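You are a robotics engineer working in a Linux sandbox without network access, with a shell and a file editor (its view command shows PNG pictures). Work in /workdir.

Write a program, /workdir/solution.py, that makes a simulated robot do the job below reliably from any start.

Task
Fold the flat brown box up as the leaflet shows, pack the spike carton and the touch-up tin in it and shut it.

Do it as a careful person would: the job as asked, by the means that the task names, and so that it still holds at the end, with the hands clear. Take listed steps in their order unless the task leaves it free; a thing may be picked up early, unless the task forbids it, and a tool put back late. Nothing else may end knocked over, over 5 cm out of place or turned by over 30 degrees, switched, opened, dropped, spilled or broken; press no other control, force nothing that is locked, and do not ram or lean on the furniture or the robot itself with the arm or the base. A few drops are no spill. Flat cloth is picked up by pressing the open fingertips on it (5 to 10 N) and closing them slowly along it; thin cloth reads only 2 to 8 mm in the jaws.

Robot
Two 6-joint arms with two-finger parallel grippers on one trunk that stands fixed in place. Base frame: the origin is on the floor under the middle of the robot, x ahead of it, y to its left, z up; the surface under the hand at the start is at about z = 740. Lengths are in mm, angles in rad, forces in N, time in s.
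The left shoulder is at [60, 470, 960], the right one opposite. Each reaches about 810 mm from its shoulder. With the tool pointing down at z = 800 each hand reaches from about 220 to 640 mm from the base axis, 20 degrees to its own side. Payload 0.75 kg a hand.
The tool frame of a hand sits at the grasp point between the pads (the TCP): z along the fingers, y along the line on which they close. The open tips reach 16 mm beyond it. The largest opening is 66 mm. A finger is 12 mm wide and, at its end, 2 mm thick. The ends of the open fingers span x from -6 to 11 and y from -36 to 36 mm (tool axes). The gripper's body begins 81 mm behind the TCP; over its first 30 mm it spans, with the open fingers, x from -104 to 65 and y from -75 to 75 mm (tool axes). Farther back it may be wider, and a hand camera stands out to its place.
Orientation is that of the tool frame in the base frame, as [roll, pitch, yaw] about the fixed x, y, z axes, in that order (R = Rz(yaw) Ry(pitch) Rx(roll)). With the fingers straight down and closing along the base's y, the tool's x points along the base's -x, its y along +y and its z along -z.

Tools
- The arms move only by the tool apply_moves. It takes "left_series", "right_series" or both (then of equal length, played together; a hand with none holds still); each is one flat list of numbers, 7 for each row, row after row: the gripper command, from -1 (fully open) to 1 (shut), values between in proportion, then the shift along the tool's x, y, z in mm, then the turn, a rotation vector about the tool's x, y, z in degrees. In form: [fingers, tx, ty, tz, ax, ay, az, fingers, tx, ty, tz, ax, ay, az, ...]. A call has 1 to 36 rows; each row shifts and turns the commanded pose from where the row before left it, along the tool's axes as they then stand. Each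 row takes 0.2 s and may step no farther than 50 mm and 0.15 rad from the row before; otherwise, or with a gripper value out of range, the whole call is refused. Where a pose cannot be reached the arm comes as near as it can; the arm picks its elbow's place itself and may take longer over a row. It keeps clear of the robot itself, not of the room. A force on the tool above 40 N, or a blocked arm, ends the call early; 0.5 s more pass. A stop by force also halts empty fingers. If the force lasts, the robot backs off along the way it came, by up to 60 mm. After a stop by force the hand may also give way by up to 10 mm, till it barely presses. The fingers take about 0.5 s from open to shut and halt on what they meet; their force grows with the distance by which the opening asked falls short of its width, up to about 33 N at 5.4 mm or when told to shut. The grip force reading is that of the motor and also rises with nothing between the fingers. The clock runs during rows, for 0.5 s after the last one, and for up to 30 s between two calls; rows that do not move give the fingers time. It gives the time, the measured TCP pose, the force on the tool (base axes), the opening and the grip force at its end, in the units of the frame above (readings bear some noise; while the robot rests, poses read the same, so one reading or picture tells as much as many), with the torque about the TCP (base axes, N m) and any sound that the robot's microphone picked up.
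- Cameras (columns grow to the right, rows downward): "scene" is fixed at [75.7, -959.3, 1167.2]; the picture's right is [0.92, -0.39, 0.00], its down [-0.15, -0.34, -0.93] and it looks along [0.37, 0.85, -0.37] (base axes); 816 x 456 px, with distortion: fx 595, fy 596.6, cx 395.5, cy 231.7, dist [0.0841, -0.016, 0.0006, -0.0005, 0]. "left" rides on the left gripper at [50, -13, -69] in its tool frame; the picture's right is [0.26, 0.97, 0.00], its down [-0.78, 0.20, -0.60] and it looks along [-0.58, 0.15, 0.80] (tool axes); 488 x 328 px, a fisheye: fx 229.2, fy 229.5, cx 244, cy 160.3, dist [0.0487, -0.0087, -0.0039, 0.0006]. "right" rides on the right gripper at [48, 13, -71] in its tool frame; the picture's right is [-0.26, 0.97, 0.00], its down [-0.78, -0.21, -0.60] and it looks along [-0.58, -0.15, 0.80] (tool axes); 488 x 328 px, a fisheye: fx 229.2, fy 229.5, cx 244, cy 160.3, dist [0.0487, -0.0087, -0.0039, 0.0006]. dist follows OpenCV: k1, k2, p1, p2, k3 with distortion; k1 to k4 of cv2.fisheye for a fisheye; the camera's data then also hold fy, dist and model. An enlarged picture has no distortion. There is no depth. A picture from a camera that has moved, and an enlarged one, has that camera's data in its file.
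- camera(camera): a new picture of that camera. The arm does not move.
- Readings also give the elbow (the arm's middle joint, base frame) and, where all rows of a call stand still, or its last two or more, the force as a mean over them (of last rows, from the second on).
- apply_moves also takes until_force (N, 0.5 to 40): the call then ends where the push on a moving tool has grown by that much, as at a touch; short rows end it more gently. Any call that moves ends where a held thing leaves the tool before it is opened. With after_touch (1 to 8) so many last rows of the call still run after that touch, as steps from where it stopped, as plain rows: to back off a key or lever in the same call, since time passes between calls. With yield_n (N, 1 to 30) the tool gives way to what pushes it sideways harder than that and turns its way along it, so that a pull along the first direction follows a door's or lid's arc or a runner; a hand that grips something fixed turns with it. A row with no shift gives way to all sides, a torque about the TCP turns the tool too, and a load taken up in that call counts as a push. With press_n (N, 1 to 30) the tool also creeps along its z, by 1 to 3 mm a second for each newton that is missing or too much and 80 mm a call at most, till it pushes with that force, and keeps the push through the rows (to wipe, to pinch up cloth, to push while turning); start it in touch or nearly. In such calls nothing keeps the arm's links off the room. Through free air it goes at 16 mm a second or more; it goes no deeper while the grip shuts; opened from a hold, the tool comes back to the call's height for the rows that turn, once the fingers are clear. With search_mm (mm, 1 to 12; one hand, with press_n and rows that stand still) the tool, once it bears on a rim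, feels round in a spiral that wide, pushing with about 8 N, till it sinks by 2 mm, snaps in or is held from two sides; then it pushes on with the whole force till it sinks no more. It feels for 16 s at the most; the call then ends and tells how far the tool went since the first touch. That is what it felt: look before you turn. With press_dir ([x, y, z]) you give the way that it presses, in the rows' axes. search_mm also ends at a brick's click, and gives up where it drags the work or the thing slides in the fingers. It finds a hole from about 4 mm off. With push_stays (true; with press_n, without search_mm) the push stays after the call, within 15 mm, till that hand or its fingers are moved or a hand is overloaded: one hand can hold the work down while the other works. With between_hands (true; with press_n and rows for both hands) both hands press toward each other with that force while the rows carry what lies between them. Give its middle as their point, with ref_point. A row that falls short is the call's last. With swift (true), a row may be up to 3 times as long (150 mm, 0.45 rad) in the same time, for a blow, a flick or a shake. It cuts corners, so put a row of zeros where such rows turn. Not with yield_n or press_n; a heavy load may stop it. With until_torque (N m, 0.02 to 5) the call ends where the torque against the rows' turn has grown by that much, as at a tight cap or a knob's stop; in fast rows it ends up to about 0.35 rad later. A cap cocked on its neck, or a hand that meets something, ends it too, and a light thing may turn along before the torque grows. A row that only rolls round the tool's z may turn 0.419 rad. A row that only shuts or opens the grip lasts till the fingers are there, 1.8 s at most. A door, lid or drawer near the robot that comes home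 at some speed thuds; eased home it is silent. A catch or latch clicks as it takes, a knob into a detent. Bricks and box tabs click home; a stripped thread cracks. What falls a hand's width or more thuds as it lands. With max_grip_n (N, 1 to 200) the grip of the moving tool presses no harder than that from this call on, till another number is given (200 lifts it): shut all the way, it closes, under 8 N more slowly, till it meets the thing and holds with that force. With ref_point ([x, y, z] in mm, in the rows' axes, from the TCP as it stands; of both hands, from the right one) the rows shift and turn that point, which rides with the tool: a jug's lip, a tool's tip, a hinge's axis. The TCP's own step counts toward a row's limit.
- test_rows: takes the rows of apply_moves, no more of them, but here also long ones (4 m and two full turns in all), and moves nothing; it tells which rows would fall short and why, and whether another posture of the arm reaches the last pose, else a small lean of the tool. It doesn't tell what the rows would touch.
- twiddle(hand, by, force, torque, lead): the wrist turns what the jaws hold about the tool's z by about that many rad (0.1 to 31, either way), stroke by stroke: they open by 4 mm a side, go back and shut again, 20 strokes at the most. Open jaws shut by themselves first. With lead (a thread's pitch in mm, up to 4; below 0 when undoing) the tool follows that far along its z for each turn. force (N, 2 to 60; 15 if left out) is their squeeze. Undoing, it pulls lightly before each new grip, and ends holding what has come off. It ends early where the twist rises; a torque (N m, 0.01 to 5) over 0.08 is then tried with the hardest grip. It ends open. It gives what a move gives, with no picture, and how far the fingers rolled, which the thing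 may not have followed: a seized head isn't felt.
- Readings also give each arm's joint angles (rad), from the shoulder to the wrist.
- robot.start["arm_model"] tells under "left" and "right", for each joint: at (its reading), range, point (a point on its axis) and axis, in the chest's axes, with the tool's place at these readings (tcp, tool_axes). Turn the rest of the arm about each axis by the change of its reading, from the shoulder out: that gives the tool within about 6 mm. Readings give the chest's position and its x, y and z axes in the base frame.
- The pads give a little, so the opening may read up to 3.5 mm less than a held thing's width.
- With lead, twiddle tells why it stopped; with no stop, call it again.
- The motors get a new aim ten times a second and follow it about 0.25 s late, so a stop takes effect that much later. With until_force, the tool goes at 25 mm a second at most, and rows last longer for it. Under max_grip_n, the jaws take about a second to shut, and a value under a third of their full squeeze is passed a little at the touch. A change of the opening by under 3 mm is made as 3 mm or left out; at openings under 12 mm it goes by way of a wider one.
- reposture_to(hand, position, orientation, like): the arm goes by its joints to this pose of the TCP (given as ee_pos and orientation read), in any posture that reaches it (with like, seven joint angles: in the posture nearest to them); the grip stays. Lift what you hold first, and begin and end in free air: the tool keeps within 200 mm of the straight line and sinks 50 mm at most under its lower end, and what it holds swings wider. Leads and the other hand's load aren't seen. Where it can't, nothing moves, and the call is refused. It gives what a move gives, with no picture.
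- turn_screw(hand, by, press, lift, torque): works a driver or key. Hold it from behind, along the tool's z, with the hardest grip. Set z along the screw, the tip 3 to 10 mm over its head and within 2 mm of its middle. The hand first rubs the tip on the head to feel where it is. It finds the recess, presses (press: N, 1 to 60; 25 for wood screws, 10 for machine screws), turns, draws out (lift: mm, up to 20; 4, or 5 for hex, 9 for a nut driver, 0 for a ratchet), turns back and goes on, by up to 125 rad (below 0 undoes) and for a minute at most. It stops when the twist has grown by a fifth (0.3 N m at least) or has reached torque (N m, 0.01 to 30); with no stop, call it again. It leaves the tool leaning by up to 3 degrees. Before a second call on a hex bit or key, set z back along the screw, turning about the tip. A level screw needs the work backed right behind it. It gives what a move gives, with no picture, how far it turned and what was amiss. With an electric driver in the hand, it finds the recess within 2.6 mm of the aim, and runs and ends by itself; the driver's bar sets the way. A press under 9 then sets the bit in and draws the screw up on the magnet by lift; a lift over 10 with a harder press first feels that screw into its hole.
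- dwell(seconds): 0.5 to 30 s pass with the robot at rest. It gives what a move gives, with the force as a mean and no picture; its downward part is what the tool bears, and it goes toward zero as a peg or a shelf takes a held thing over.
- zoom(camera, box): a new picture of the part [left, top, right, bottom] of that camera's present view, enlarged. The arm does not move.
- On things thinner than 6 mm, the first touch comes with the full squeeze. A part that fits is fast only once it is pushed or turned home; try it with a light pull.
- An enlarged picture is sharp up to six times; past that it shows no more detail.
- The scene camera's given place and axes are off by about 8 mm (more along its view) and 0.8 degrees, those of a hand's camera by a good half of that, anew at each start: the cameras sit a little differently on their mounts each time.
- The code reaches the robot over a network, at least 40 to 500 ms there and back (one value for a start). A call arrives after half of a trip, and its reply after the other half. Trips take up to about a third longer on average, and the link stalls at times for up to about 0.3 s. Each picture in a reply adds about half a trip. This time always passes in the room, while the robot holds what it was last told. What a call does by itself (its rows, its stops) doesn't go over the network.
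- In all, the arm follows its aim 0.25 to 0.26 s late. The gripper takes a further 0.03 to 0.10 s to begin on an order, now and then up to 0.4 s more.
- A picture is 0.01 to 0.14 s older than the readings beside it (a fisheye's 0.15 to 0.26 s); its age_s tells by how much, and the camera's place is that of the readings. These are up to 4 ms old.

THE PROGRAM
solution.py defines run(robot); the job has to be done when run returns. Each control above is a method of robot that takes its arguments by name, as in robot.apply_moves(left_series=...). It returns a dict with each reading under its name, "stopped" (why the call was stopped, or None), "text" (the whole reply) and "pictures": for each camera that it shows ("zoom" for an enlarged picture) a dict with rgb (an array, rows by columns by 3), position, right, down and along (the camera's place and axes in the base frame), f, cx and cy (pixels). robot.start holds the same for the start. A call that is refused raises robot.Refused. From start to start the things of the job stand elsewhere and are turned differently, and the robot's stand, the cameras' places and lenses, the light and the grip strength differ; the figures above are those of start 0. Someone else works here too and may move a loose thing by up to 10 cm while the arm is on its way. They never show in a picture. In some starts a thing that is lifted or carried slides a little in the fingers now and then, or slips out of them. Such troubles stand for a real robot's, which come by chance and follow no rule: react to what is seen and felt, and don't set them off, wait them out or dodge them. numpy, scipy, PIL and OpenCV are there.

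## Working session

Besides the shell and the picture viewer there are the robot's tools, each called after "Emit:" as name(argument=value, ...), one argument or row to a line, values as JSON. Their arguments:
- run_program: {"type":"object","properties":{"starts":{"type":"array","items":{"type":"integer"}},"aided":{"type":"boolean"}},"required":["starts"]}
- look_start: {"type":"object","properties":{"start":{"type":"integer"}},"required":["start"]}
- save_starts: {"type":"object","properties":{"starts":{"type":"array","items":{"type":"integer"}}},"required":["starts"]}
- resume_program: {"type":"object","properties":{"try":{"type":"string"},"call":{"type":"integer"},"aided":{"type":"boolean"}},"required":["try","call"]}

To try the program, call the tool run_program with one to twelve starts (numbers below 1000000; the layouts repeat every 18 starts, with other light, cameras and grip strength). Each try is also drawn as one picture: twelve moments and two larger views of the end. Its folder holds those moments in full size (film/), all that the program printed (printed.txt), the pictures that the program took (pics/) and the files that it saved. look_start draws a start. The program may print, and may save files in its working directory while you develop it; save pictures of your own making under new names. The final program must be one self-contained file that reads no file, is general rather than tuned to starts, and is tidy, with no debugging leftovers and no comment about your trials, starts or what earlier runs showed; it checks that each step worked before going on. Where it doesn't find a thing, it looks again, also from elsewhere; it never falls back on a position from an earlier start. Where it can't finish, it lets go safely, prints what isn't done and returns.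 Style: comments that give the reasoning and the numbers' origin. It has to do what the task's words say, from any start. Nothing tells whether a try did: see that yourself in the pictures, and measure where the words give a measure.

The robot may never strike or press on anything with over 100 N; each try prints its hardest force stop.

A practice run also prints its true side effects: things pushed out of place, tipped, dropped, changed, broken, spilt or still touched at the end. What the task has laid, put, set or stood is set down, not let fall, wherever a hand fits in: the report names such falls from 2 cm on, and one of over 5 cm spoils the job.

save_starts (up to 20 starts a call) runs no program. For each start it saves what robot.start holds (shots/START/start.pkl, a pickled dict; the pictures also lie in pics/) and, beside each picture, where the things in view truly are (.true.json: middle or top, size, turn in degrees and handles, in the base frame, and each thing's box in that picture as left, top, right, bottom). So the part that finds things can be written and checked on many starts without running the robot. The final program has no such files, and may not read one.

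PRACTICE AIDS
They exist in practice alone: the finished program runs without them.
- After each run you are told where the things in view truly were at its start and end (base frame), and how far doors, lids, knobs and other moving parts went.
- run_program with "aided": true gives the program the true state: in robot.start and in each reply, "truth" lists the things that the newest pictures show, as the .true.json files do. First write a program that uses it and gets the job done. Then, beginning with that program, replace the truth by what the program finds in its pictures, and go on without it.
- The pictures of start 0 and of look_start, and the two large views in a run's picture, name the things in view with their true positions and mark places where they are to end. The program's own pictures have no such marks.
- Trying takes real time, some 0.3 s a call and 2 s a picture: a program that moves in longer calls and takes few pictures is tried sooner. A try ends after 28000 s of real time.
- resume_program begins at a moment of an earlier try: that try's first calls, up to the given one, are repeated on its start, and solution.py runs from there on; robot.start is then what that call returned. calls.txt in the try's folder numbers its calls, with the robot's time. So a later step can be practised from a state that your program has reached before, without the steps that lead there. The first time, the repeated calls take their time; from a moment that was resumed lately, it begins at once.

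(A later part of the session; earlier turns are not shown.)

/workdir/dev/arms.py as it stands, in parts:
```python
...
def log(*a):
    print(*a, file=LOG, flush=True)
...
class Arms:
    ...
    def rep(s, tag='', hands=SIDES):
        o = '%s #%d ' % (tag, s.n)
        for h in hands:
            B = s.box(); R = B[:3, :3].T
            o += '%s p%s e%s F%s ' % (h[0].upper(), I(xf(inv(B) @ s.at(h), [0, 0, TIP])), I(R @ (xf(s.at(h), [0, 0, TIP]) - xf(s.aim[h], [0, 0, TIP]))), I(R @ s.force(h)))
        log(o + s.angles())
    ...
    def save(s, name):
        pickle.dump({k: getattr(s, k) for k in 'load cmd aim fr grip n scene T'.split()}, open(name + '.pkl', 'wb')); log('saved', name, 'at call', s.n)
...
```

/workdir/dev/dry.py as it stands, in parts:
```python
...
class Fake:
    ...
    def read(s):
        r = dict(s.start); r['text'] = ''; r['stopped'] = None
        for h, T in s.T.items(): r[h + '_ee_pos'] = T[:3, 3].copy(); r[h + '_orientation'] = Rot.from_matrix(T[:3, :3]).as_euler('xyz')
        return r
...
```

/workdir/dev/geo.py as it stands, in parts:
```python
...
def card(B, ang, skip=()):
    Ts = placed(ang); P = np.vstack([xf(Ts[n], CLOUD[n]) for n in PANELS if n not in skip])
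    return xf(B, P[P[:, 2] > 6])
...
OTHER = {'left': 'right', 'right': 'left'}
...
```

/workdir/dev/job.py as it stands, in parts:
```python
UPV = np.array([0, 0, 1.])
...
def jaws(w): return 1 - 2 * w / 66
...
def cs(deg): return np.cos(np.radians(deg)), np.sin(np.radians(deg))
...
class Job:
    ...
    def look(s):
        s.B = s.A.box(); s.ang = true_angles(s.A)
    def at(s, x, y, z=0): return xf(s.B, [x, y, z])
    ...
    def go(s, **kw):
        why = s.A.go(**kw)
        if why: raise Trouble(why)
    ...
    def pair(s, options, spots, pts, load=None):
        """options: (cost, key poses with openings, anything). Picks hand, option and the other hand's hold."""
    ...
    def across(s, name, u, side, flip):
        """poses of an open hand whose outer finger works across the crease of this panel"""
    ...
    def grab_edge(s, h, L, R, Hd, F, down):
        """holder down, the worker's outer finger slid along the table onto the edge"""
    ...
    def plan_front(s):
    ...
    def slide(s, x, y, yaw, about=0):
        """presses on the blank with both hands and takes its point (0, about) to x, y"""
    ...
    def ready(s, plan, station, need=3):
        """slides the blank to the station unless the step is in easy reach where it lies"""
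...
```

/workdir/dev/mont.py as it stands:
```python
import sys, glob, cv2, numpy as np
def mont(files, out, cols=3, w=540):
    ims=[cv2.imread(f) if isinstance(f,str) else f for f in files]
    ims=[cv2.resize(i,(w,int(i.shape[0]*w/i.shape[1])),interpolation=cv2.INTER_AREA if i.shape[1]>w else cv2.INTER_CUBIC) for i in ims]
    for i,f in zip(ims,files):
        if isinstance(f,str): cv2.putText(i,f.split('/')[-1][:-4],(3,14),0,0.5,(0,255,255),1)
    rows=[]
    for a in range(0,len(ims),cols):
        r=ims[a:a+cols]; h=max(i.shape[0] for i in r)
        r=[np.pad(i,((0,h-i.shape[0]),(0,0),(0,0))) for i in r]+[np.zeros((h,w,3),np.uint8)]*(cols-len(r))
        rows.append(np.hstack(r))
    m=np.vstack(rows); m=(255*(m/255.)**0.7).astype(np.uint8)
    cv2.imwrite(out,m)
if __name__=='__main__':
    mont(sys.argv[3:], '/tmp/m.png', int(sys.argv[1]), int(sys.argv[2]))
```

```bash
cd /workdir/dev; cat job.py; cat e18.py; cat mk.sh last.sh
```

```text
UPV = np.array([0, 0, 1.])
def rise(T, dz): return moved(T, [0, 0, dz])
def jaws(w): return 1 - 2 * w / 66
def width(g): return 33 * (1 - g)
def cs(deg): return np.cos(np.radians(deg)), np.sin(np.radians(deg))
class Trouble(Exception): pass
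def clear(S, pts):
    return (cdist(S[:, :3], pts) - S[:, 3:]).min() if len(pts) else 99.0
LEANS = [(0, 0)] + [(t, a) for t in (12, 24, 36, 44) for a in range(0, 360, 30)]
def give(h, T, F):
    """how far the soft arm gives way under the force F at its fingertip"""
    J = jac(h, joints(h, T), TIP)[:3]
    return np.linalg.norm(J @ (J.T @ F / STIFF)) / 1000
def poker(h, tips, swept=None, pts=(), floor=-1e9, leans=LEANS, skip=0):
    """best fixed orientation for a shut hand whose tip has to visit these points"""
    best = (floor, None); tips = np.array(tips, float)
    for tilt, az in leans:
        z = lean(cs(az), tilt); plain = frame(z, np.cross(tips[0] - SH[h], -UPV))
        if min(ease(h, pose(plain, p - TIP * z)) for p in tips) - tilt / 12 < best[0]: continue
        for r in range(0, 360, 30):
            R = plain @ rot(UPV, r); Ts = [pose(R, p - TIP * z) for p in tips]; cost = tilt / 12 + min(r, 360 - r) / 90
            m = min(min(ease(h, T) for T in Ts), 35)
            if m - cost < best[0]: continue
            S = [body(h, T, 0) for T in Ts]; m = min(m, min(room(k) for k in S))
            if swept is not None and m - cost > best[0]: m = min(m, min(gap(k, u) for k, u in zip(S, swept)) - 10)
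            if m - cost > best[0]: m = min([m] + [clear(k[skip:], u) + 12 for k, u in zip(S, pts)])
            if m - cost > best[0]: best = (m - cost, R)
    return best
class Job:
    def __init__(s, robot, state=None):
        s.A = Arms(robot, state); s.look()
    def look(s):
        s.B = s.A.box(); s.ang = true_angles(s.A)
    def at(s, x, y, z=0): return xf(s.B, [x, y, z])
    def tip(s, h): return xf(s.A.at(h), [0, 0, TIP])
    def err(s, h): return s.tip(h) - xf(s.A.aim[h], [0, 0, TIP])
    def go(s, **kw):
        why = s.A.go(**kw)
        if why: raise Trouble(why)
    # ---- planning
    def pair(s, options, spots, pts, load=None):
        """options: (cost, key poses with openings, anything). Picks hand, option and the other hand's hold."""
        ranked = []
        for cost, keys, what in options:
            for h in SIDES:
                m = min(min(ease(h, T) for T, w in keys), 35)
                if np.abs(np.diff([ik(h, T)[4] for T, w in keys])).max() > 150: continue
                if m > -10 and load is not None: m = min(m, 72 - give(h, keys[0][0], load))
                if m < -10: continue
                S = [body(h, T, w) for T, w in keys]
                ranked.append((min(m, min(room(k) for k in S)) - cost, h, np.vstack(S), what))
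        ranked.sort(key=lambda c: -c[0]); best = (-15, None)
        for m, h, S, what in ranked[:12]:
            if m <= best[0]: break
            for cost, p in spots(what):
                k, R = poker(OTHER[h], [p], [S], [pts], best[0] + cost)
                if R is not None and min(m, k - cost) > best[0]: best = (min(m, k - cost), (h, what, pose(R, p - TIP * R[:, 2])))
        return best
    def free(s, path, pts):
        """least clearance along a list of {hand: pose} moved through in joint space"""
        worst = 99; w = {h: width(s.A.grip[h]) for h in SIDES}
        for a, b in zip(path, path[1:]):
            Q = {h: (joints(h, a[h]), joints(h, b[h])) for h in SIDES}
            for t in np.linspace(0, 1, 9)[1:]:
                S = {h: body(h, fk(h, Q[h][0] + t * (Q[h][1] - Q[h][0])), w[h]) for h in SIDES}
                worst = min(worst, gap(*S.values()) - 5, *[min(room(k), clear(k, pts), k[0, 2] - TABLE - 30) for h, k in S.items() if a[h] is not b[h]])
        return worst
    def park(s, h, high=150):
        y = 330 if h == 'left' else -330
        return tip_pose([370, y, TABLE + high], lean([1, 0], 5), [-y + SH[h][1], 310, 0])
    def travel(s, goal, grips={}):
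        """lifts the hands, swings them over their goals and lowers them onto these"""
        A = s.A; pts = card(s.B, s.ang); top = max(pts[:, 2].max() if len(pts) else 0, TABLE + 25) + 30
        over = lambda T: rise(T, max(0, top + TIP + 14 - T[2, 3]))
        a = {h: over(A.aim[h]) if h in goal else A.aim[h] for h in SIDES}; b = {h: over(goal[h]) if h in goal else a[h] for h in SIDES}
        s.go(**{h: a[h] for h in goal}, push={h: [0, 0, 0] for h in goal}, step=20)
        A.grip.update(grips)
        P = {h: over(s.park(h)) if h in goal else a[h] for h in SIDES}; mix = lambda l, r: {'left': l['left'], 'right': r['right']}
        ways = [[a, b], [a, mix(b, a), b], [a, mix(a, b), b], [a, mix(P, a), mix(P, b), b], [a, mix(a, P), mix(b, P), b], [a, P, b]]
        best = (-1e9, None)
        for way in ways:
            m = s.free(way, pts)
            if m > best[0]: best = (m, way)
            if m > 8: break
        if best[0] < 5: log('   tight travel %.0f' % best[0])
        s.go(**{h: [w[h] for w in best[1][1:]] for h in goal}, swing=True, step=40)
        s.go(**goal, step=20, learn=True)
    # ---- steps
    def across(s, name, u, side, flip):
        """poses of an open hand whose outer finger works across the crease of this panel"""
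        par, H, d, _ = PANELS[name]; d = np.array([*d, 0.]); F = s.B @ placed(s.ang)[par]
        F = pose(s.B[:3, :3], [*xf(F, [*H, 0])[:2], TABLE]); a = np.cross(d, UPV)
        def L(out, z, tilt=12, w=66):
            Rs = rot(d, side)
            return F @ finger(u * a + out * d + [0, 0, z], Rs @ lean(-d[:2], tilt), d, flip, w)
        L.d = F[:3, :3] @ d; L.spot = lambda back, aside=0: xf(F, (u + aside) * a - back * d + [0, 0, 3]); L.name = (u, side, flip)
        return L
    def plan_fold(s, name):
        R = DEPTH[name[:4]]; options = []
        for u in (-36, 0, 36):
            for side in (-24, -12, 0, 12, 24):
                for flip in (1, -1):
                    L = s.across(name, u, side, flip)
                    options.append((abs(side) / 5, [(L(R + 10, 0), 66), (L(0.6 * R, 0.8 * R), 66), (L(-10, 0.8 * R, 22, 45), 45), (L(-0.6 * R, 0.4 * R, 30, 25), 25)], L))
        pts = np.vstack([card(s.B, {**s.ang, name: t}) for t in (90, 135)])
        return s.pair(options, lambda L: [(0, L.spot(80)), (1, L.spot(100)), (3, L.spot(95, 15)), (3, L.spot(95, -15))], pts, 15 * L.d)
    def bear(s, h, way, N, **kw):
        """moves one hand while it keeps pressing straight down with N"""
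        s.go(**{h: way}, press_n=N, press_dir=(s.A.cmd[h][:3, :3].T @ -UPV).tolist(), **kw)
    def grab_edge(s, h, L, R, Hd, F, down):
        """holder down, the worker's outer finger slid along the table onto the edge"""
        o = OTHER[h]; A = s.A
        s.travel({h: L(R + 12, 14), o: rise(Hd, 14)}, {h: -1, o: 1})
        s.hold(o, Hd, down)
        s.go(**{h: L(R + 12, 4)}, step=5); s.bear(h, L(R + 12, 0), 3, step=1, hold=4)
        s.bear(h, L(R - 1, 0), 3, push={h: -0.45 * F * L.d}, step=1.5, hold=2); A.rep('edge')
        s.go(**{h: L(R - 3, 0), o: A.aim[o]}, push={h: -F * L.d, o: A.load[o] + 0.5 * F * L.d}, step=0.5, hold=1)
        return L
    def fold(s, name, station, F=15, top=140):
        A = s.A; R = DEPTH[name[:4]]; m, plan = s.ready(lambda: s.plan_fold(name), station, 9)
        h, L, Hd = plan; o = OTHER[h]; d = L.d; log('== fold', name, 'margin %.0f' % m, h, L.name)
        M = s.grab_edge(h, L, R, Hd, F, 24); A.rep('push')
        arc = lambda t, r, lead=0, **k: M(r * cs(t)[0], r * cs(t)[1] + lead, **k)
        c, n = cs(35)
        s.go(**{h: [arc(t, R - k, 2) for t, k in ((2, 4), (5, 5), (8, 6), (11, 7), (14, 8), (17, 9), (20, 9), (24, 9), (28, 9), (33, 9), (39, 8), (46, 6))]}, push={h: -F * (c * d + n * UPV) + 5 * UPV}, step=2.6, hold=3); A.rep('lifted', [h])
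        s.go(**{h: arc(50, R + 2, 4)}, push={h: -2 * d}, step=2)
        s.go(**{h: [M(R + 14, 30), M(R + 10, 6)]}, push={h: [0, 0, 0]}, step=10); A.rep('set', [h])
        if A.T[TRUE[name]]['now'] < 12: raise Trouble('slipped')
        r = R - 14
        s.go(**{h: [arc(t, r) for t in range(15, 76, 10)]}, push={h: -4 * d}, step=10)
        c, n = cs(top - 10); ws = [(t, float(np.interp(t, [85, 125], [66, 25]))) for t in range(85, top + 1, 10)]
        s.go(**{h: [(arc(t, r, tilt=np.interp(t, [75, 135], [12, 30]), w=w), jaws(w)) for t, w in ws]}, push={h: 7 * (c * UPV - n * d)}, step=10, hold=16); A.rep('over', [h])
        s.go(**{h: [(arc(t, r, tilt=np.interp(t, [75, 135], [12, 30]), w=w), jaws(w)) for t, w in ws[::-1]] + [M(22, r + 4)]}, push={h: [0, 0, 0]}, step=10); A.rep('rest', [])
        s.look()
    def plan_ear(s, name):
        sx = 1 if name[-1] == 'R' else -1; sy = -1 if name[0] == 'f' else 1; options = []
        for flip in (1, -1):
            def P(t, out=0, flip=flip):
                c, n = cs(t); u = np.array([-sx * n, sy * c, 0]); across = np.array([sx * c, sy * n, 0])
                return s.B @ tip_pose([sx * 86.5, sy * 78.3, 25] + 34 * u + out * across, -UPV, flip * across)
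            options.append((0, [(P(t), 20) for t in (0, 35, 70, 105, 140)], P))
        spots = [(0, s.at(-sx * 25, -sy * 40, 3)), (1, s.at(0, -sy * 55, 3)), (2, s.at(-sx * 25, -sy * 60, 3))]
        return s.pair(options, lambda P: spots, card(s.B, s.ang, skip=[name]))
    def hold(s, o, Hd, N):
        s.go(**{o: rise(Hd, 4)}, step=5)
        s.bear(o, rise(Hd, 2), N, push={o: -0.7 * N * UPV}, step=0.5, hold=6)
    def ear(s, name, station):
        A = s.A; m, plan = s.ready(lambda: s.plan_ear(name), station, 8)
        h, P, Hd = plan; o = OTHER[h]; log('== ear', name, 'margin %.0f' % m, h)
        s.travel({h: P(0, 7), o: rise(Hd, 14)}, {h: jaws(50), o: 1}); s.hold(o, Hd, 20)
        s.go(**{h: [(P(0, 2), 1), 1]}, hold=2); A.rep('grip %.1f' % A.r[h + '_gripper_width'])
        s.go(**{h: [P(t) for t in range(7, 141, 7)]}, turn=8, hold=14); A.rep('over', [h])
        s.go(**{h: [P(t) for t in range(133, 76, -7)] + [jaws(26)]}, turn=8, hold=2); A.rep('rest', [])
        s.look()
    def plan_front(s):
        options = []
        for u in (-18, 0, 18):
            for side in (-24, -12, 0, 12, 24):
                for flip in (1, -1):
                    L = s.across('front', u, side, flip)
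                    keys = [(121, 0, 16, 66), (60, 70, 16, 66), (0, 82, 10, 20), (-16, 57, -6, 0), (38, 63, -6, 54), (3, 44, 10, 39), (2, 20, 0, 10)]
                    options.append((abs(side) / 4, [(L(*k), k[3]) for k in keys], L))
        pts = card(s.B, {**s.ang, 'front': 90})
        return s.pair(options, lambda L: [(0, L.spot(95)), (1, L.spot(95, 30)), (1, L.spot(95, -30))], pts)
    def front(s, station):
        A = s.A; m, plan = s.ready(s.plan_front, station, 8)
        h, L, Hd = plan; o = OTHER[h]; d = L.d; log('== front', 'margin %.0f' % m, h, L.name)
        M = s.grab_edge(h, L, 107, Hd, 8, 20); A.rep('push')
        K = lambda *keys: [(M(*k), jaws(k[3])) for k in keys]
        s.go(**{h: [M(x - 5, z + 4) for x, z in ((106, 10), (104, 22), (101, 31), (97, 40), (88, 55), (80, 66), (68, 76))]}, push={h: -6 * d - 2 * UPV}, step=5, hold=10); A.rep('lifted', [h])
        s.go(**{h: [M(90, 70), M(120, 50), M(116, 10)]}, push={h: [0, 0, 0]}, step=12); A.rep('set', [h])
        s.go(**{h: [M(*k) for k in ((92, 14), (72, 34), (50, 58), (25, 74))]}, push={h: -2 * d}, step=10); A.rep('up', [h])
        A.save('s3')
        s.go(**{h: K((10, 80, 14, 40), (-2, 82, 10, 16), (-14, 76, 4, 0), (-20, 66, -2, 0), (-18, 56, -6, 0))}, push={h: -1.5 * d - 3 * UPV}, step=6, hold=12); A.rep('over', [h])
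        look(A, s.at(0, -60, 40), 110)
        s.go(**{h: K((9, 59, -6, 27), (36, 62, -6, 54), (32, 45, 10, 51))}, step=6, hold=2); A.rep('fork', [h])
        s.go(**{h: K((17, 44, 10, 45), (3, 44, 10, 39))}, push={h: -3 * d - 3 * UPV}, step=5, hold=2); A.rep('upright', [h])
        look(A, s.at(0, -60, 40), 110)
        s.go(**{h: K((2, 34, 5, 34), (2, 25, 0, 24))}, step=4, hold=2); A.rep('down', [h])
        s.go(**{h: [(M(2, 20, 0, 10), jaws(10)), 1]}, step=3, hold=6); A.rep('shut %.1f' % A.r[h + '_gripper_width'], [h])
        look(A, s.at(0, -60, 40), 110)
        s.go(**{h: [jaws(40)]}, push={h: [0, 0, 0]}, hold=3); A.rep('open', [h])
        s.look()
    def slide(s, x, y, yaw, about=0):
        """presses on the blank with both hands and takes its point (0, about) to x, y"""
        A = s.A; to = box_pose(x, y, yaw + (0 if s.B[0, 0] > 0 else 180)) @ pose(np.eye(3), [0, -about, 0])
        mid = pose(np.eye(3), [0, 70, 0]); at = lambda t: between(s.B @ mid, to @ mid, t) @ inv(mid)
        Bs = [at(t) for t in (0, 0.5, 1)]; best = (-15, None)
        a, b = ('right', 'left') if s.B[0, 0] > 0 else ('left', 'right')
        ys = [(u, v) for u in (-110, -30, 20) for v in (110, 170, 230) if 190 < v - u < 290 and (u > -80 or s.ang.get('front', 0) < 5)]
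        for choice in [{a: u, b: v} for u, v in ys] + [{h: u} for h in SIDES for u in (0, 200)]:
            got = {}; m = 35 if len(choice) == 2 else -2; S = None
            for h, p in choice.items():
                tips = [xf(B, [0, p, 3]) for B in Bs]; k, R = poker(h, tips, S, [card(B, s.ang) for B in Bs], best[0])
                m = min(m, k)
                if R is None or m <= best[0]: break
                got[h] = (p, R); S = [body(h, pose(R, t - TIP * R[:, 2]), 0) for t in tips]
            else: best = (m, got)
        if not best[1]: raise Trouble('cannot slide')
        got = best[1]; log('== slide', I(to[:2, 3]), 'margin %.0f' % best[0], {h: g[0] for h, g in got.items()})
        P = lambda h, B: pose(got[h][1], xf(B, [0, got[h][0], 3]) - TIP * got[h][1][:, 2])
        s.travel({h: rise(P(h, s.B), 18) if h in got else s.park(h) for h in SIDES}, {h: 1 for h in got})
        press = dict(press_n=PRESS)
        s.go(**{h: rise(P(h, s.B), 4) for h in got}, step=5)
        s.go(**{h: P(h, s.B) for h in got}, step=1, hold=5, **press)
        off = {h: s.err(h) * [1, 1, 0] + (A.aim[h] - P(h, s.B))[:3, 3] for h in got}
        way = lambda h: P(h, to)[:3, 3] - P(h, s.B)[:3, 3]
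        s.go(**{h: [moved(P(h, at(t)), off[h]) for t in np.linspace(0, 1, 6)[1:]] for h in got}, push={h: 3 * unit(way(h) + 1e-6) for h in got}, step=8, **press)
        goal = {h: xf(A.aim[h], [0, 0, TIP]) for h in got}
        lag = {h: (goal[h] - s.tip(h)) * [1, 1, 0] for h in got}
        if max(np.linalg.norm(v) for v in lag.values()) > 4: s.go(**{h: moved(A.aim[h], lag[h]) for h in got}, step=4, hold=2, **press)
        s.go(**{h: rise(A.aim[h], 40) for h in got}, push={h: [0, 0, 0] for h in got}, step=14); A.rep('slid', [])
        s.look()
    def ready(s, plan, station, need=3):
        """slides the blank to the station unless the step is in easy reach where it lies"""
        got = plan()
        for _ in range(3):
            x, y, yaw, about = station; R = s.B[:3, :3] * np.sign(s.B[0, 0])
            there = np.linalg.norm(s.at(0, about)[:2] - (x, y)) < 7 and abs(np.degrees(np.arctan2(R[1, 0], R[0, 0])) - yaw) < 2.5
            if got[0] >= need or there: break
            s.slide(*station); got = plan()
        if not got[1]: raise Trouble('out of reach')
        return got
PRESS = 8
DEPTH = {'side': 53, 'wing': 46.5, 'flap': 46}
def box_pose(x, y, yaw): return pose(rot(UPV, yaw), [x, y, TABLE])
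def run(robot):
    try: work(robot)
    except (Trouble, RuntimeError) as e: log('TROUBLE', e)
def work(robot):
    J = Job(robot); A = J.A
    near, far = ('L', 'R') if J.B[0, 0] > 0 else ('R', 'L')
    J.fold('side' + near, (415, -85, 9, 0))
    J.fold('side' + far, (370, -125, 4, 0))
    A.save('s1')
    for n in ('bear' + near, 'bear' + far, 'fear' + near, 'fear' + far): J.ear(n, (372, -3, 0, 0))
    look(A, J.at(0, 0, 30), 130)
    A.save('s2')
    J.front((380, -20, 0, 0))
#!/bin/bash
cd /workdir/dev; cat "$@" > ../solution.py; python3 -m py_compile ../solution.py
#!/bin/bash
# last.sh [n runs] [cols] [width]: logs of the newest runs and montage of their pictures
ds=$(ls -d /workdir/runs/*/ | sort | tail -${1:-1}); f=""
for d in $ds; do echo $d; cat $d/log.txt | cut -c1-${W:-220}; grep -A30 Traceback $d/printed.txt; f="$f $(ls $d/pics/*.png | grep -v /000_)"; done
[ -n "$(echo $f)" ] && python3 /workdir/dev/mont.py ${2:-3} ${3:-520} $f
```

```bash
cd /workdir; cat runs/032_start3/log.txt | cut -c1-250; ls runs/032_start3 runs/032_start3/pics; cat runs/032_start3/calls.txt | tail -40; cat dev/mont.py dev/lib.py dev/rec.py
```

```text
== fold sideR margin 17 right (-36, 0, 1)
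edge #8 L p(-15,36,10) e(-3,5,5) F(-1,2,24) R p(105,39,6) e(-3,10,-1) F(15,8,10) box(445,5,741) y-164 t0 
push #9 L p(-14,36,10) e(-3,5,5) F(-7,-3,26) R p(104,39,6) e(-2,10,-1) F(27,8,8) box(445,5,741) y-164 t0 
lifted #10 R p(82,39,51) e(-9,9,9) F(15,4,9) box(447,6,741) y-164 t0 RS=57 
set #12 R p(123,28,12) e(1,-2,-1) F(4,4,3) box(447,6,741) y-164 t0 RS=28 
over #14 R p(49,30,35) e(-2,0,1) F(1,-3,7) box(446,6,741) y-164 t0 RBE=-4 RFE=-4 RS=136 
rest #15 box(446,6,741) y-164 t0 RBE=-1 RFE=-1 RS=77 
== slide (370,-125) margin 34 {'left': -110, 'right': 110}
slid #23 box(349,-117,742) y-174 t0 RBE=-1 RFE=-1 RS=76 
== fold sideL margin 18 right (36, 24, -1)
edge #31 L p(4,18,9) e(-6,4,4) F(4,-11,28) R p(-108,29,7) e(-4,0,0) F(-14,-1,5) box(352,-124,741) y-174 t0 RBE=-1 RFE=-1 RS=76 
push #32 L p(4,18,9) e(-6,4,4) F(11,-6,32) R p(-105,29,7) e(-3,0,0) F(-20,0,-3) box(352,-124,741) y-174 t0 RBE=-1 RFE=-1 RS=76 
lifted #33 R p(-86,30,48) e(-1,0,6) F(-16,0,4) box(352,-124,741) y-174 t0 LS=52 RBE=-1 RFE=-1 RS=76 
set #35 R p(-113,26,15) e(1,-3,2) F(-2,-1,2) box(353,-124,741) y-174 t0 LS=23 RBE=-1 RFE=-1 RS=76 
over #37 R p(-42,26,36) e(3,-3,2) F(1,3,8) box(353,-124,741) y-174 t0 LBE=-8 LFE=-8 LS=139 RBE=-1 RFE=-1 RS=76 
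rest #38 box(353,-124,741) y-174 t0 LFE=-1 LS=79 RBE=-1 RFE=-1 RS=76 
saved s1 at call 38
== ear bearR margin 19 right
grip 3.2 #44 L p(-10,-44,9) e(-3,4,4) F(2,0,21) R p(95,127,29) e(-8,1,4) F(-1,4,12) box(368,-110,741) y-175 t0 LFE=-1 LS=78 RBE=-5 RFE=-1 RS=82 
over #45 R p(58,41,32) e(-5,-15,7) F(-3,-8,5) box(352,-121,741) y-175 t0 LFE=-1 LS=78 RBE=138 RFE=-1 RS=82 
rest #46 box(352,-122,741) y-175 t0 LFE=-1 LS=78 RBE=77 RFE=-1 RS=77 
== ear bearL margin 26 right
grip 2.0 #52 L p(29,-51,5) e(0,2,0) F(0,2,19) R p(-85,121,20) e(-1,2,-5) F(-7,-4,-2) box(355,-115,742) y-175 t0 LBE=2 LFE=-1 LS=88 RBE=74 RFE=-1 RS=76 
over #53 R p(-60,48,23) e(8,-5,-2) F(5,2,-2) box(351,-118,741) y-178 t0 LBE=136 LFE=-1 LS=83 RBE=74 RFE=-1 RS=76 
rest #54 box(354,-117,741) y-176 t0 LBE=76 LFE=-1 LS=79 RBE=74 RFE=-1 RS=76 
== ear fearR margin 10 left
grip 2.0 #60 L p(88,-106,24) e(2,0,-1) F(3,-10,0) R p(-27,46,2) e(1,0,-3) F(3,0,20) box(351,-111,741) y-176 t0 LBE=69 LFE=-1 LS=78 RBE=74 RFE=5 RS=87 
over #61 L p(72,-53,25) e(8,-2,0) F(8,-18,7) box(353,-116,741) y-176 t0 LBE=69 LFE=-1 LS=78 RBE=74 RFE=139 RS=84 
rest #62 box(353,-116,741) y-176 t0 LBE=69 LFE=-1 LS=78 RBE=74 RFE=78 RS=77 
== slide (372,-3) margin 34 {'left': -110, 'right': 170}
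slid #70 box(369,-9,742) y-180 t0 LBE=69 LFE=-1 LS=78 RBE=74 RFE=78 RS=77 WT=1 
== ear fearL margin 20 left
grip 2.0 #76 L p(-87,-108,18) e(1,-2,-7) F(-10,10,0) R p(3,56,3) e(0,-4,-2) F(1,1,18) box(371,-4,742) y-179 t0 LBE=69 LFE=-4 LS=90 RBE=74 RFE=78 RS=77 
over #77 L p(-63,-54,20) e(-1,-6,-5) F(7,-10,1) box(372,-5,741) y-180 t0 LBE=69 LFE=136 LS=86 RBE=74 RFE=78 RS=77 
rest #78 box(372,-5,741) y-180 t0 LBE=69 LFE=76 LS=79 RBE=74 RFE=78 RS=77 
saved s2 at call 79
== front margin 14 left (-18, 0, 1)
edge #87 L p(16,-158,8) e(4,-2,2) F(6,-10,9) R p(-17,8,-1) e(-4,-5,-6) F(1,1,20) box(371,-6,741) y-179 t0 LBE=69 LFE=76 LS=79 RBE=74 RFE=78 RS=77 
push #88 L p(15,-158,8) e(3,-3,1) F(7,-19,13) R p(-17,7,-1) e(-4,-5,-6) F(2,7,21) box(371,-6,741) y-179 t0 LBE=69 LFE=76 LS=79 RBE=74 RFE=78 RS=77 
lifted #89 L p(24,-100,92) e(11,13,5) F(2,-2,-1) box(371,-6,741) y-179 t0 IW=3 LBE=69 LFE=76 LS=79 RBE=74 RFE=78 RS=77 WT=12 
set #90 L p(15,-168,17) e(2,-1,0) F(2,-2,2) box(371,-6,741) y-179 t0 IW=3 LBE=69 LFE=76 LS=79 RBE=74 RFE=78 RS=77 WT=12 
up #91 L p(9,-80,82) e(-6,-5,1) F(1,-8,3) box(371,-6,741) y-180 t0 FW=40 IW=17 LBE=69 LFE=76 LS=79 RBE=74 RFE=78 RS=77 WT=49 
saved s3 at call 91
over #92 L p(12,-69,67) e(-3,-4,11) F(8,-15,22) box(371,-6,741) y-180 t0 FW=55 IW=2 LBE=69 LFE=80 LS=77 RBE=74 RFE=82 RS=76 WT=89 
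fork #94 L p(13,-91,50) e(-2,-2,1) F(-6,3,0) box(371,-6,741) y-180 t0 FW=22 IW=10 LBE=69 LFE=76 LS=79 RBE=74 RFE=78 RS=77 WT=90 
upright #95 L p(13,-73,54) e(-2,-6,7) F(9,-16,18) box(371,-6,741) y-180 t0 FW=44 IW=8 LBE=69 LFE=114 LS=84 RBE=74 RFE=114 RS=83 WT=109 
   !! 97 ['stopped in row 5 (left hand): the force on the tool passed its limit at 40 N (the readings are from after the stop); the commanded pose is now the measured one']
TROUBLE stopped in row 5 (left hand): the force on the tool passed its limit at 40 N (the readings are from after the stop); the commanded pose is now the measured one
runs/032_start3:
calls.txt
film
film.png
log.txt
pics
printed.txt
rec.pkl
s1.pkl
s2.pkl
s3.pkl
solution.py

runs/032_start3/pics:
000_left.json
000_left.png
000_right.json
000_right.png
000_scene.json
000_scene.png
107_zoom.json
107_zoom.png
123_zoom.json
123_zoom.png
127_zoom.json
127_zoom.png
58 165.7 s apply_moves
59 168.5 s apply_moves
60 170.0 s apply_moves
61 177.6 s apply_moves
62 181.1 s apply_moves
63 184.6 s apply_moves
64 187.8 s apply_moves
65 189.6 s apply_moves
66 190.9 s apply_moves
67 193.4 s apply_moves
68 197.2 s apply_moves
69 199.0 s apply_moves
70 200.3 s apply_moves
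71 202.5 s apply_moves
72 206.0 s apply_moves
73 207.8 s apply_moves
74 208.9 s apply_moves
75 211.6 s apply_moves
76 213.1 s apply_moves
77 220.8 s apply_moves
78 224.1 s apply_moves
79 224.3 s zoom
80 229.6 s apply_moves
81 234.7 s apply_moves
82 236.4 s apply_moves
83 237.5 s apply_moves
84 240.3 s apply_moves
85 241.4 s apply_moves
86 243.7 s apply_moves
87 246.6 s apply_moves
88 248.4 s apply_moves
89 255.4 s apply_moves
90 258.3 s apply_moves
91 261.7 s apply_moves
92 266.6 s apply_moves
93 266.8 s zoom
94 269.9 s apply_moves
95 272.2 s apply_moves
96 272.4 s zoom
97 274.1 s apply_moves
import sys, glob, cv2, numpy as np
def mont(files, out, cols=3, w=540):
    ims=[cv2.imread(f) if isinstance(f,str) else f for f in files]
    ims=[cv2.resize(i,(w,int(i.shape[0]*w/i.shape[1])),interpolation=cv2.INTER_AREA if i.shape[1]>w else cv2.INTER_CUBIC) for i in ims]
    for i,f in zip(ims,files):
        if isinstance(f,str): cv2.putText(i,f.split('/')[-1][:-4],(3,14),0,0.5,(0,255,255),1)
    rows=[]
    for a in range(0,len(ims),cols):
        r=ims[a:a+cols]; h=max(i.shape[0] for i in r)
        r=[np.pad(i,((0,h-i.shape[0]),(0,0),(0,0))) for i in r]+[np.zeros((h,w,3),np.uint8)]*(cols-len(r))
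        rows.append(np.hstack(r))
    m=np.vstack(rows); m=(255*(m/255.)**0.7).astype(np.uint8)
    cv2.imwrite(out,m)
if __name__=='__main__':
    mont(sys.argv[3:], '/tmp/m.png', int(sys.argv[1]), int(sys.argv[2]))
import sys, json, os; sys.path.insert(0, '/workdir/dev')
for f_ in ('base.py', 'arms.py', 'geo.py'): exec(open('/workdir/dev/' + f_).read().replace("open('log.txt', 'w')", "sys.stdout"))
from mont import mont
def load(path):
    c = {k: (np.array(v) if isinstance(v, list) else v) for k, v in json.load(open(path + '.json')).items()}
    c['rgb'] = cv2.imread(path + '.png')[..., ::-1].copy(); return c
"""rec.py RUN FROM TO: measured tips, commanded offsets and the true box per call"""
exec(open('/workdir/dev/lib.py').read())
import glob
R=pickle.load(open(glob.glob('/workdir/runs/%s*/rec.pkl'%sys.argv[1])[-1],'rb'))
for n,cmd,aim,r in R:
    if int(sys.argv[2])<=n<=int(sys.argv[3]):
        b=[t for t in r.get('truth') or [] if t['name']=='flat brown box']; o='%d '%n
        for h in SIDES:
            T=pose(Rot.from_euler('xyz',r[h+'_orientation']).as_matrix(),r[h+'_ee_pos']); p=xf(T,[0,0,16])
            o+='%s %s c%s F%s '%(h[0],I(p-[0,0,740]),I(xf(cmd[h],[0,0,16])-p),I(r[h+'_ft_force']))
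        print(o,(I(b[0]['centre']),b[0]['yaw']) if b else '')
```

```bash
cd /workdir; dev/last.sh 1 2 800 >/dev/null 2>&1; ls start0 start0/pics
```

```text
start0:
pics

start0/pics:
000_left.json
000_left.png
000_right.json
000_right.png
000_scene.json
000_scene.png
```

View /tmp/m.png

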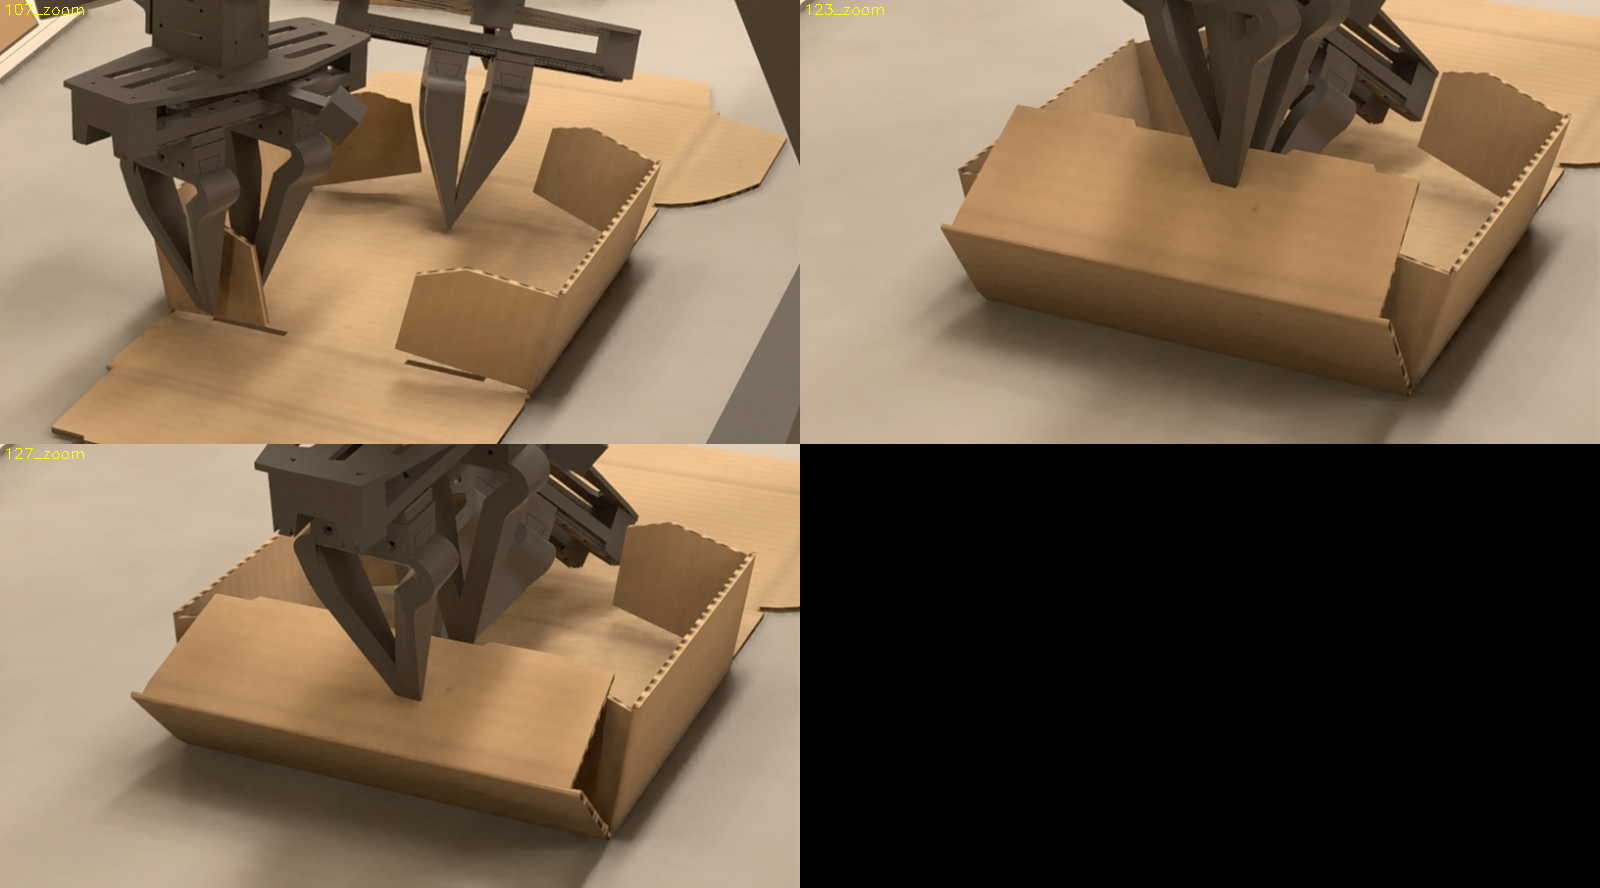

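```bash
cd /workdir/dev; cp ../runs/032_start3/s2.pkl s2.pkl; python3 - <<'E'
s=open('job.py').read()
a=s.index('    def plan_front(s):'); b=s.index('    def slide(s')
new='''    def plan_front(s):
        options = []
        for u in (-10, 0, 10):
            for side in (-20, -10, 0, 10, 20):
                for flip in (1, -1):
                    L = s.across('front', u, side, flip)
                    keys = [(121, 0, 16, 66), (112, 5, 30, 66), (60, 70, 16, 66), (-3, 40, 15, 66), (102, 52, 30, 66), (32, 51, 30, 66), (2, 30, 30, 50), (2, 20, 0, 10)]
                    options.append((abs(side) / 4 + abs(u) / 4, [(L(*k), k[3]) for k in keys], L))
        pts = card(s.B, {**s.ang, 'front': 90})
        return s.pair(options, lambda L: [(0, L.spot(100)), (1, L.spot(100, 30)), (1, L.spot(100, -30))], pts)
    def steps(s, h, tag, way, **kw):
        for w in way: s.go(**{h: [w]}, **kw); s.A.rep(tag, [h])
    def front(s, station):
        A = s.A; m, plan = s.ready(s.plan_front, station, 8)
        h, L, Hd = plan; o = OTHER[h]; d = L.d; log('== front', 'margin %.0f' % m, h, L.name)
        M = s.grab_edge(h, L, 107, Hd, 8, 20); A.rep('push')
        K = lambda *keys: [(M(*k), jaws(k[3])) for k in keys]
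        inner = lambda out, z, tilt, w: (out + w * cs(tilt)[0], z - w * cs(tilt)[1], tilt, w)
        s.steps(h, 'lift', [M(x, z) for x, z in ((103, 6), (101, 14), (98, 22), (94, 30), (88, 38), (80, 46))], push={h: -7 * d}, step=2.6)
        s.go(**{h: A.aim[h]}, push={h: -3 * d}, hold=14); A.rep('held', [h])
        s.go(**{h: [M(112, 44), M(122, 6, 30)]}, push={h: [0, 0, 0]}, step=12); A.rep('set', [h])
        s.steps(h, 'up', [M(*k) for k in ((100, 6, 30), (84, 10, 30), (68, 19, 30), (50, 29, 28), (33, 37, 24), (16, 40, 20), (6, 40, 17), (-3, 40, 15))], push={h: -4 * d}, step=8)
        s.go(**{h: A.aim[h]}, hold=14); A.rep('held', [h])
        look(A, s.at(0, -60, 40), 110)
        s.go(**{h: [M(40, 40, 15), M(60, 95, 20), M(*inner(55, 110, 30, 66)), M(*inner(50, 85, 30, 66))]}, push={h: [0, 0, 0]}, step=14); A.rep('back', [h])
        A.save('s3')
        s.steps(h, 'roll', K(*[inner(*k, 30, 66) for k in ((20, 87), (0, 88), (-25, 84), (-38, 70), (-41, 55))]), push={h: -2 * d - 3 * UPV}, step=8)
        look(A, s.at(0, -60, 40), 110)
        s.steps(h, 'down', K(inner(-41, 55, 30, 50), inner(-40, 46, 24, 45), inner(-36, 37, 17, 40), inner(-30, 29, 10, 32), inner(-23, 24, 4, 25), (2, 20, 0, 14)), push={h: -2 * d - 4 * UPV}, step=5)
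        s.go(**{h: [1]}, push={h: -2 * d}, hold=6); A.rep('shut %.1f' % A.r[h + '_gripper_width'], [h])
        look(A, s.at(0, -60, 40), 110)
        s.go(**{h: [jaws(40)]}, push={h: [0, 0, 0]}, hold=3); A.rep('open', [h])
        A.save('s4')
        s.look()
'''
open('job.py','w').write(s[:a]+new+s[b:])
E
cat > e21.py <<'E'
def run(robot):
    try: work(robot)
    except (Trouble, RuntimeError) as e: log('TROUBLE', e)
def work(robot):
    J = Job(robot, '/workdir/dev/s2.pkl'); A = J.A
    J.front((380, -20, 0, 0))
E
cat e20.py | head -8; ./mk.sh base.py arms.py geo.py job.py e21.py
```

```text
def run(robot):
    J = Job(robot); A = J.A
    J.slide(415, -90, 8); J.slide(375, -125, 0); J.slide(400, -60, 20)
```

```bash
cd /workdir/dev; grep -n "pkl" e1*.py | grep -v save | head
```

```text
e1.py:10:        pickle.dump((z, A.at('left')), open('z%d.pkl' % A.n, 'wb'))
e10.py:2:    A = Arms(robot, '/workdir/dev/s1.pkl')
e13.py:3:    A = Arms(robot, '/workdir/dev/s1.pkl'); B = A.box(); h = 'right'
e16.py:11:    pickle.dump(B, open('B.pkl', 'wb'))
```

Emit:
resume_program(
  try="032_start3",
  call=79,
  aided=true,
)

```text
start 3: the program ran to its end; ended at 307 s after 44 calls; force stops 0; side effects: kit box is still touched; kit box inner is still touched; kit box left back ear is still touched; picture: runs/033_start3/film.png
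truly, at the start (base frame, mm): flat brown box middle [442.0, 9.0, 742.0], turned -164.0 degrees; spike carton middle [620.0, 271.0, 750.0], turned 24.0 degrees; flat brown box inside top [442.0, 8.0, 743.0], turned -164.0 degrees; touch-up tin middle [347.0, 264.0, 750.0], turned 120.0 degrees; flat brown box right side middle [333.0, -23.0, 742.0], turned to -0.0 degrees (shut 90.0, open 0.0); flat brown box right front ear middle [303.0, 81.0, 742.0], turned to -0.0 degrees (shut 90.0, open 0.0); flat brown box right back ear middle [364.0, -126.0, 742.0], turned to -0.0 degrees (shut 90.0, open 0.0); flat brown box inner wall middle [395.0, 170.0, 742.0], turned to 0.0 degrees (shut 90.0, open 0.0); flat brown box wall top middle [403.0, 142.0, 742.0], turned to -0.0 degrees (shut 90.0, open 0.0); flat brown box front wall middle [411.0, 113.0, 742.0], turned to 0.0 degrees (shut 90.0, open 0.0); flat brown box back wall middle [473.0, -94.0, 742.0], turned to -0.1 degrees (shut 90.0, open 0.0); flat brown box right lid wing middle [404.0, -225.0, 741.0], turned to -0.0 degrees (shut 90.0, open 0.0); flat brown box left front ear middle [520.0, 144.0, 742.0], turned to -0.0 degrees (shut 90.0, open 0.0); flat brown box left side middle [551.0, 41.0, 742.0], turned to -0.0 degrees (shut 90.0, open 0.0); flat brown box lid middle [502.0, -193.0, 741.0], turned to 0.1 degrees (shut 90.0, open 0.0); flat brown box left back ear middle [581.0, -62.0, 742.0], turned to -0.0 degrees (shut 90.0, open 0.0)
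truly, at the end (base frame, mm): flat brown box middle [375.0, -29.0, 741.0], turned -179.0 degrees; spike carton middle [620.0, 271.0, 750.0], turned 24.0 degrees; flat brown box inside top [375.0, -31.0, 743.0], turned -179.0 degrees; touch-up tin middle [347.0, 264.0, 750.0], turned 120.0 degrees; flat brown box wall top middle [374.0, 48.0, 798.0], turned to 12.1 degrees (shut 90.0, open 0.0); flat brown box inner wall middle [374.0, 21.0, 802.0], turned to 72.9 degrees (shut 90.0, open 0.0); flat brown box front wall middle [374.0, 51.0, 768.0], turned to 93.4 degrees (shut 90.0, open 0.0); flat brown box right front ear middle [310.0, 39.0, 773.0], turned to 108.3 degrees (shut 90.0, open 0.0); flat brown box left front ear middle [438.0, 42.0, 773.0], turned to 106.3 degrees (shut 90.0, open 0.0); flat brown box right side middle [284.0, -31.0, 768.0], turned to 78.9 degrees (shut 90.0, open 0.0); flat brown box left side middle [467.0, -28.0, 768.0], turned to 78.1 degrees (shut 90.0, open 0.0); flat brown box left back ear middle [440.0, -105.0, 773.0], turned to 92.2 degrees (shut 90.0, open 0.0); flat brown box right back ear middle [313.0, -117.0, 773.0], turned to 73.5 degrees (shut 90.0, open 0.0); flat brown box back wall middle [377.0, -138.0, 742.0], turned to 0.0 degrees (shut 90.0, open 0.0); flat brown box lid middle [379.0, -240.0, 742.0], turned to -0.1 degrees (shut 90.0, open 0.0); flat brown box right lid wing middle [277.0, -246.0, 742.0], turned to 0.4 degrees (shut 90.0, open 0.0)
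truly, parts that move: flat brown box right side turns from 90 (shut) to 0 (open) degrees: -0 at the start, -0 to 136.5 on the way, 78.9 at the end; flat brown box right front ear turns from 90 (shut) to 0 (open) degrees: -0 at the start, -3.8 to 139.3 on the way, 108.3 at the end; flat brown box right back ear turns from 90 (shut) to 0 (open) degrees: -0 at the start, -5.1 to 137.7 on the way, 73.5 at the end; flat brown box inner wall turns from 90 (shut) to 0 (open) degrees: 0 at the start, 0 to 82.4 on the way, 72.9 at the end; flat brown box wall top turns from 90 (shut) to 0 (open) degrees: -0 at the start, -0 to 15 on the way, 12.1 at the end; flat brown box front wall turns from 90 (shut) to 0 (open) degrees: 0 at the start, -0.1 to 94.6 on the way, 93.4 at the end; flat brown box back wall turns from 90 (shut) to 0 (open) degrees: -0.1 at the start, -0.1 to 0.5 on the way, 0 at the end; flat brown box right lid wing turns from 90 (shut) to 0 (open) degrees: -0 at the start, -0 to 0.4 on the way, 0.4 at the end
```

```bash
cd /workdir; dev/last.sh 1 2 800 2>&1 | sed 's/LBE=69 //; s/RBE=74 //'
```

```text
/workdir/runs/033_start3/
== front margin 18 left (-10, 10, 1)
edge #88 L p(8,-156,9) e(6,1,3) F(8,-10,10) R p(5,13,-1) e(-4,-4,-6) F(2,2,21) box(370,-7,741) y-179 t0 LBE=72 LFE=76 LS=76 RFE=78 RS=77 
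push #89 L p(9,-155,9) e(5,0,3) F(6,-18,12) R p(4,13,-1) e(-4,-4,-6) F(2,8,22) box(370,-7,741) y-180 t0 LBE=72 LFE=76 LS=76 RFE=78 RS=77 
lift #90 L p(10,-155,11) e(5,-1,-1) F(1,-12,-6) box(370,-7,741) y-180 t0 FW=1 LBE=72 LFE=76 LS=76 RFE=78 RS=77 
lift #91 L p(8,-156,19) e(3,-3,-1) F(-1,-11,-3) box(370,-8,741) y-180 t0 FW=3 IW=2 LBE=72 LFE=76 LS=76 RFE=78 RS=77 WT=2 
lift #92 L p(9,-154,28) e(3,-4,0) F(4,-13,-3) box(371,-8,741) y-180 t0 FW=3 IW=7 LBE=72 LFE=76 LS=76 RFE=78 RS=77 WT=8 
lift #93 L p(9,-148,38) e(3,-2,2) F(4,-14,0) box(371,-8,741) y-180 t0 IW=17 LBE=73 LFE=76 LS=76 RFE=78 RS=77 WT=15 
lift #94 L p(9,-134,55) e(3,6,10) F(2,-9,5) box(371,-8,741) y180 t0 IW=42 LBE=73 LFE=76 LS=76 RFE=78 RS=77 WT=14 
lift #95 L p(17,-109,68) e(11,23,16) F(3,-3,0) box(371,-8,741) y180 t0 IW=24 LBE=73 LFE=76 LS=76 RFE=78 RS=77 
held #96 L p(8,-118,67) e(3,14,15) F(0,0,-1) box(371,-8,741) y-180 t0 IW=24 LBE=73 LFE=76 LS=76 RFE=78 RS=77 
set #97 L p(4,-176,25) e(0,2,3) F(0,0,2) box(371,-8,741) y-180 t0 IW=24 LBE=73 LFE=76 LS=76 RFE=78 RS=77 
up #98 L p(8,-147,28) e(4,9,6) F(3,-4,2) box(371,-8,741) y-180 t0 IW=25 LBE=73 LFE=76 LS=76 RFE=78 RS=77 WT=2 
up #99 L p(7,-131,31) e(3,9,5) F(4,-4,2) box(371,-8,741) y-180 t0 FW=4 IW=33 LBE=73 LFE=76 LS=76 RFE=78 RS=77 WT=5 
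up #100 L p(8,-118,38) e(4,5,3) F(3,-5,0) box(371,-8,741) y-180 t0 FW=9 IW=38 LBE=73 LFE=76 LS=76 RFE=78 RS=77 WT=8 
up #101 L p(5,-109,44) e(1,-3,0) F(6,-12,3) box(371,-8,741) y-180 t0 FW=20 IW=36 LBE=73 LFE=76 LS=76 RFE=78 RS=77 WT=9 
up #102 L p(5,-85,52) e(0,2,3) F(4,-7,0) box(371,-8,741) y180 t0 FW=48 IW=25 LBE=73 LFE=76 LS=76 RFE=78 RS=77 WT=4 
up #103 L p(8,-66,52) e(3,4,2) F(5,-9,1) box(371,-8,741) y-180 t0 FW=67 IW=24 LBE=73 LFE=81 LS=73 RFE=82 RS=75 WT=3 
up #104 L p(8,-56,51) e(3,3,2) F(5,-9,3) box(371,-8,741) y-180 t0 FW=78 IW=24 LBE=73 LFE=86 LS=73 RFE=86 RS=74 WT=3 
up #105 L p(8,-47,50) e(3,2,2) F(6,-11,2) box(371,-8,741) y-180 t0 FW=91 IW=24 LBE=73 LFE=92 LS=73 RFE=91 RS=74 WT=2 
held #106 L p(8,-47,50) e(3,3,2) F(5,-10,3) box(371,-8,741) y180 t0 FW=91 IW=24 LBE=73 LFE=94 LS=73 RFE=94 RS=74 WT=2 
back #108 L p(5,-163,73) e(0,0,5) F(1,-1,6) box(371,-8,741) y180 t0 FW=31 IW=50 LBE=73 LFE=76 LS=73 RFE=78 RS=74 WT=10 
saved s3 at call 108
roll #109 L p(5,-130,73) e(1,3,3) F(3,-4,6) box(371,-8,741) y180 t0 FW=40 IW=70 LBE=73 LFE=76 LS=73 RFE=78 RS=74 WT=13 
roll #110 L p(5,-110,73) e(1,3,2) F(3,-3,4) box(371,-8,741) y180 t0 FW=51 IW=74 LBE=73 LFE=76 LS=73 RFE=78 RS=74 WT=13 
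roll #111 L p(6,-86,68) e(2,2,1) F(2,-4,4) box(371,-8,741) y180 t0 FW=69 IW=76 LBE=73 LFE=82 LS=72 RFE=82 RS=73 WT=13 
roll #112 L p(5,-68,60) e(1,7,7) F(2,-2,8) box(371,-8,741) y180 t0 FW=83 IW=77 LBE=73 LFE=100 LS=73 RFE=99 RS=73 WT=11 
roll #113 L p(5,-57,51) e(1,15,14) F(0,2,12) box(371,-8,741) y180 t0 FW=92 IW=77 LBE=73 LFE=116 LS=76 RFE=114 RS=76 WT=11 
down #115 L p(5,-55,52) e(0,10,11) F(3,-2,12) box(371,-8,741) y-180 t0 FW=95 IW=79 LBE=74 LFE=119 LS=78 RFE=117 RS=78 WT=9 
down #116 L p(6,-55,54) e(1,10,18) F(8,-11,24) box(371,-8,741) y-180 t0 FW=95 IW=78 LBE=74 LFE=120 LS=79 RFE=119 RS=79 WT=11 
down #117 L p(8,-55,56) e(2,13,25) F(12,-13,28) box(371,-8,741) y-180 t0 FW=95 IW=79 LBE=74 LFE=120 LS=79 RFE=119 RS=79 WT=11 
down #118 L p(8,-54,58) e(2,16,32) F(13,-17,34) box(371,-8,741) y-180 t0 FW=94 IW=80 LBE=75 LFE=120 LS=80 RFE=119 RS=80 WT=11 
down #119 L p(7,-63,62) e(-2,18,40) F(5,-6,6) box(373,-15,741) y-180 t0 FW=94 IW=82 LBE=81 LFE=116 LS=79 RFE=111 RS=80 WT=9 
down #120 L p(7,-68,64) e(-2,21,44) F(4,-5,9) box(373,-17,741) y-180 t0 FW=93 IW=81 LBE=84 LFE=114 LS=79 RFE=105 RS=80 WT=10 
shut 0.0 #121 L p(7,-72,66) e(-2,20,46) F(5,-7,9) box(373,-21,741) y-180 t0 FW=93 IW=63 LBE=87 LFE=106 LS=79 RFE=108 RS=79 WT=10 
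open #123 L p(4,-83,65) e(-5,18,45) F(2,-4,8) box(375,-29,741) y-179 t0 FW=93 IW=73 LBE=92 LFE=106 LS=78 RFE=108 RS=79 WT=12 
saved s4 at call 123
```

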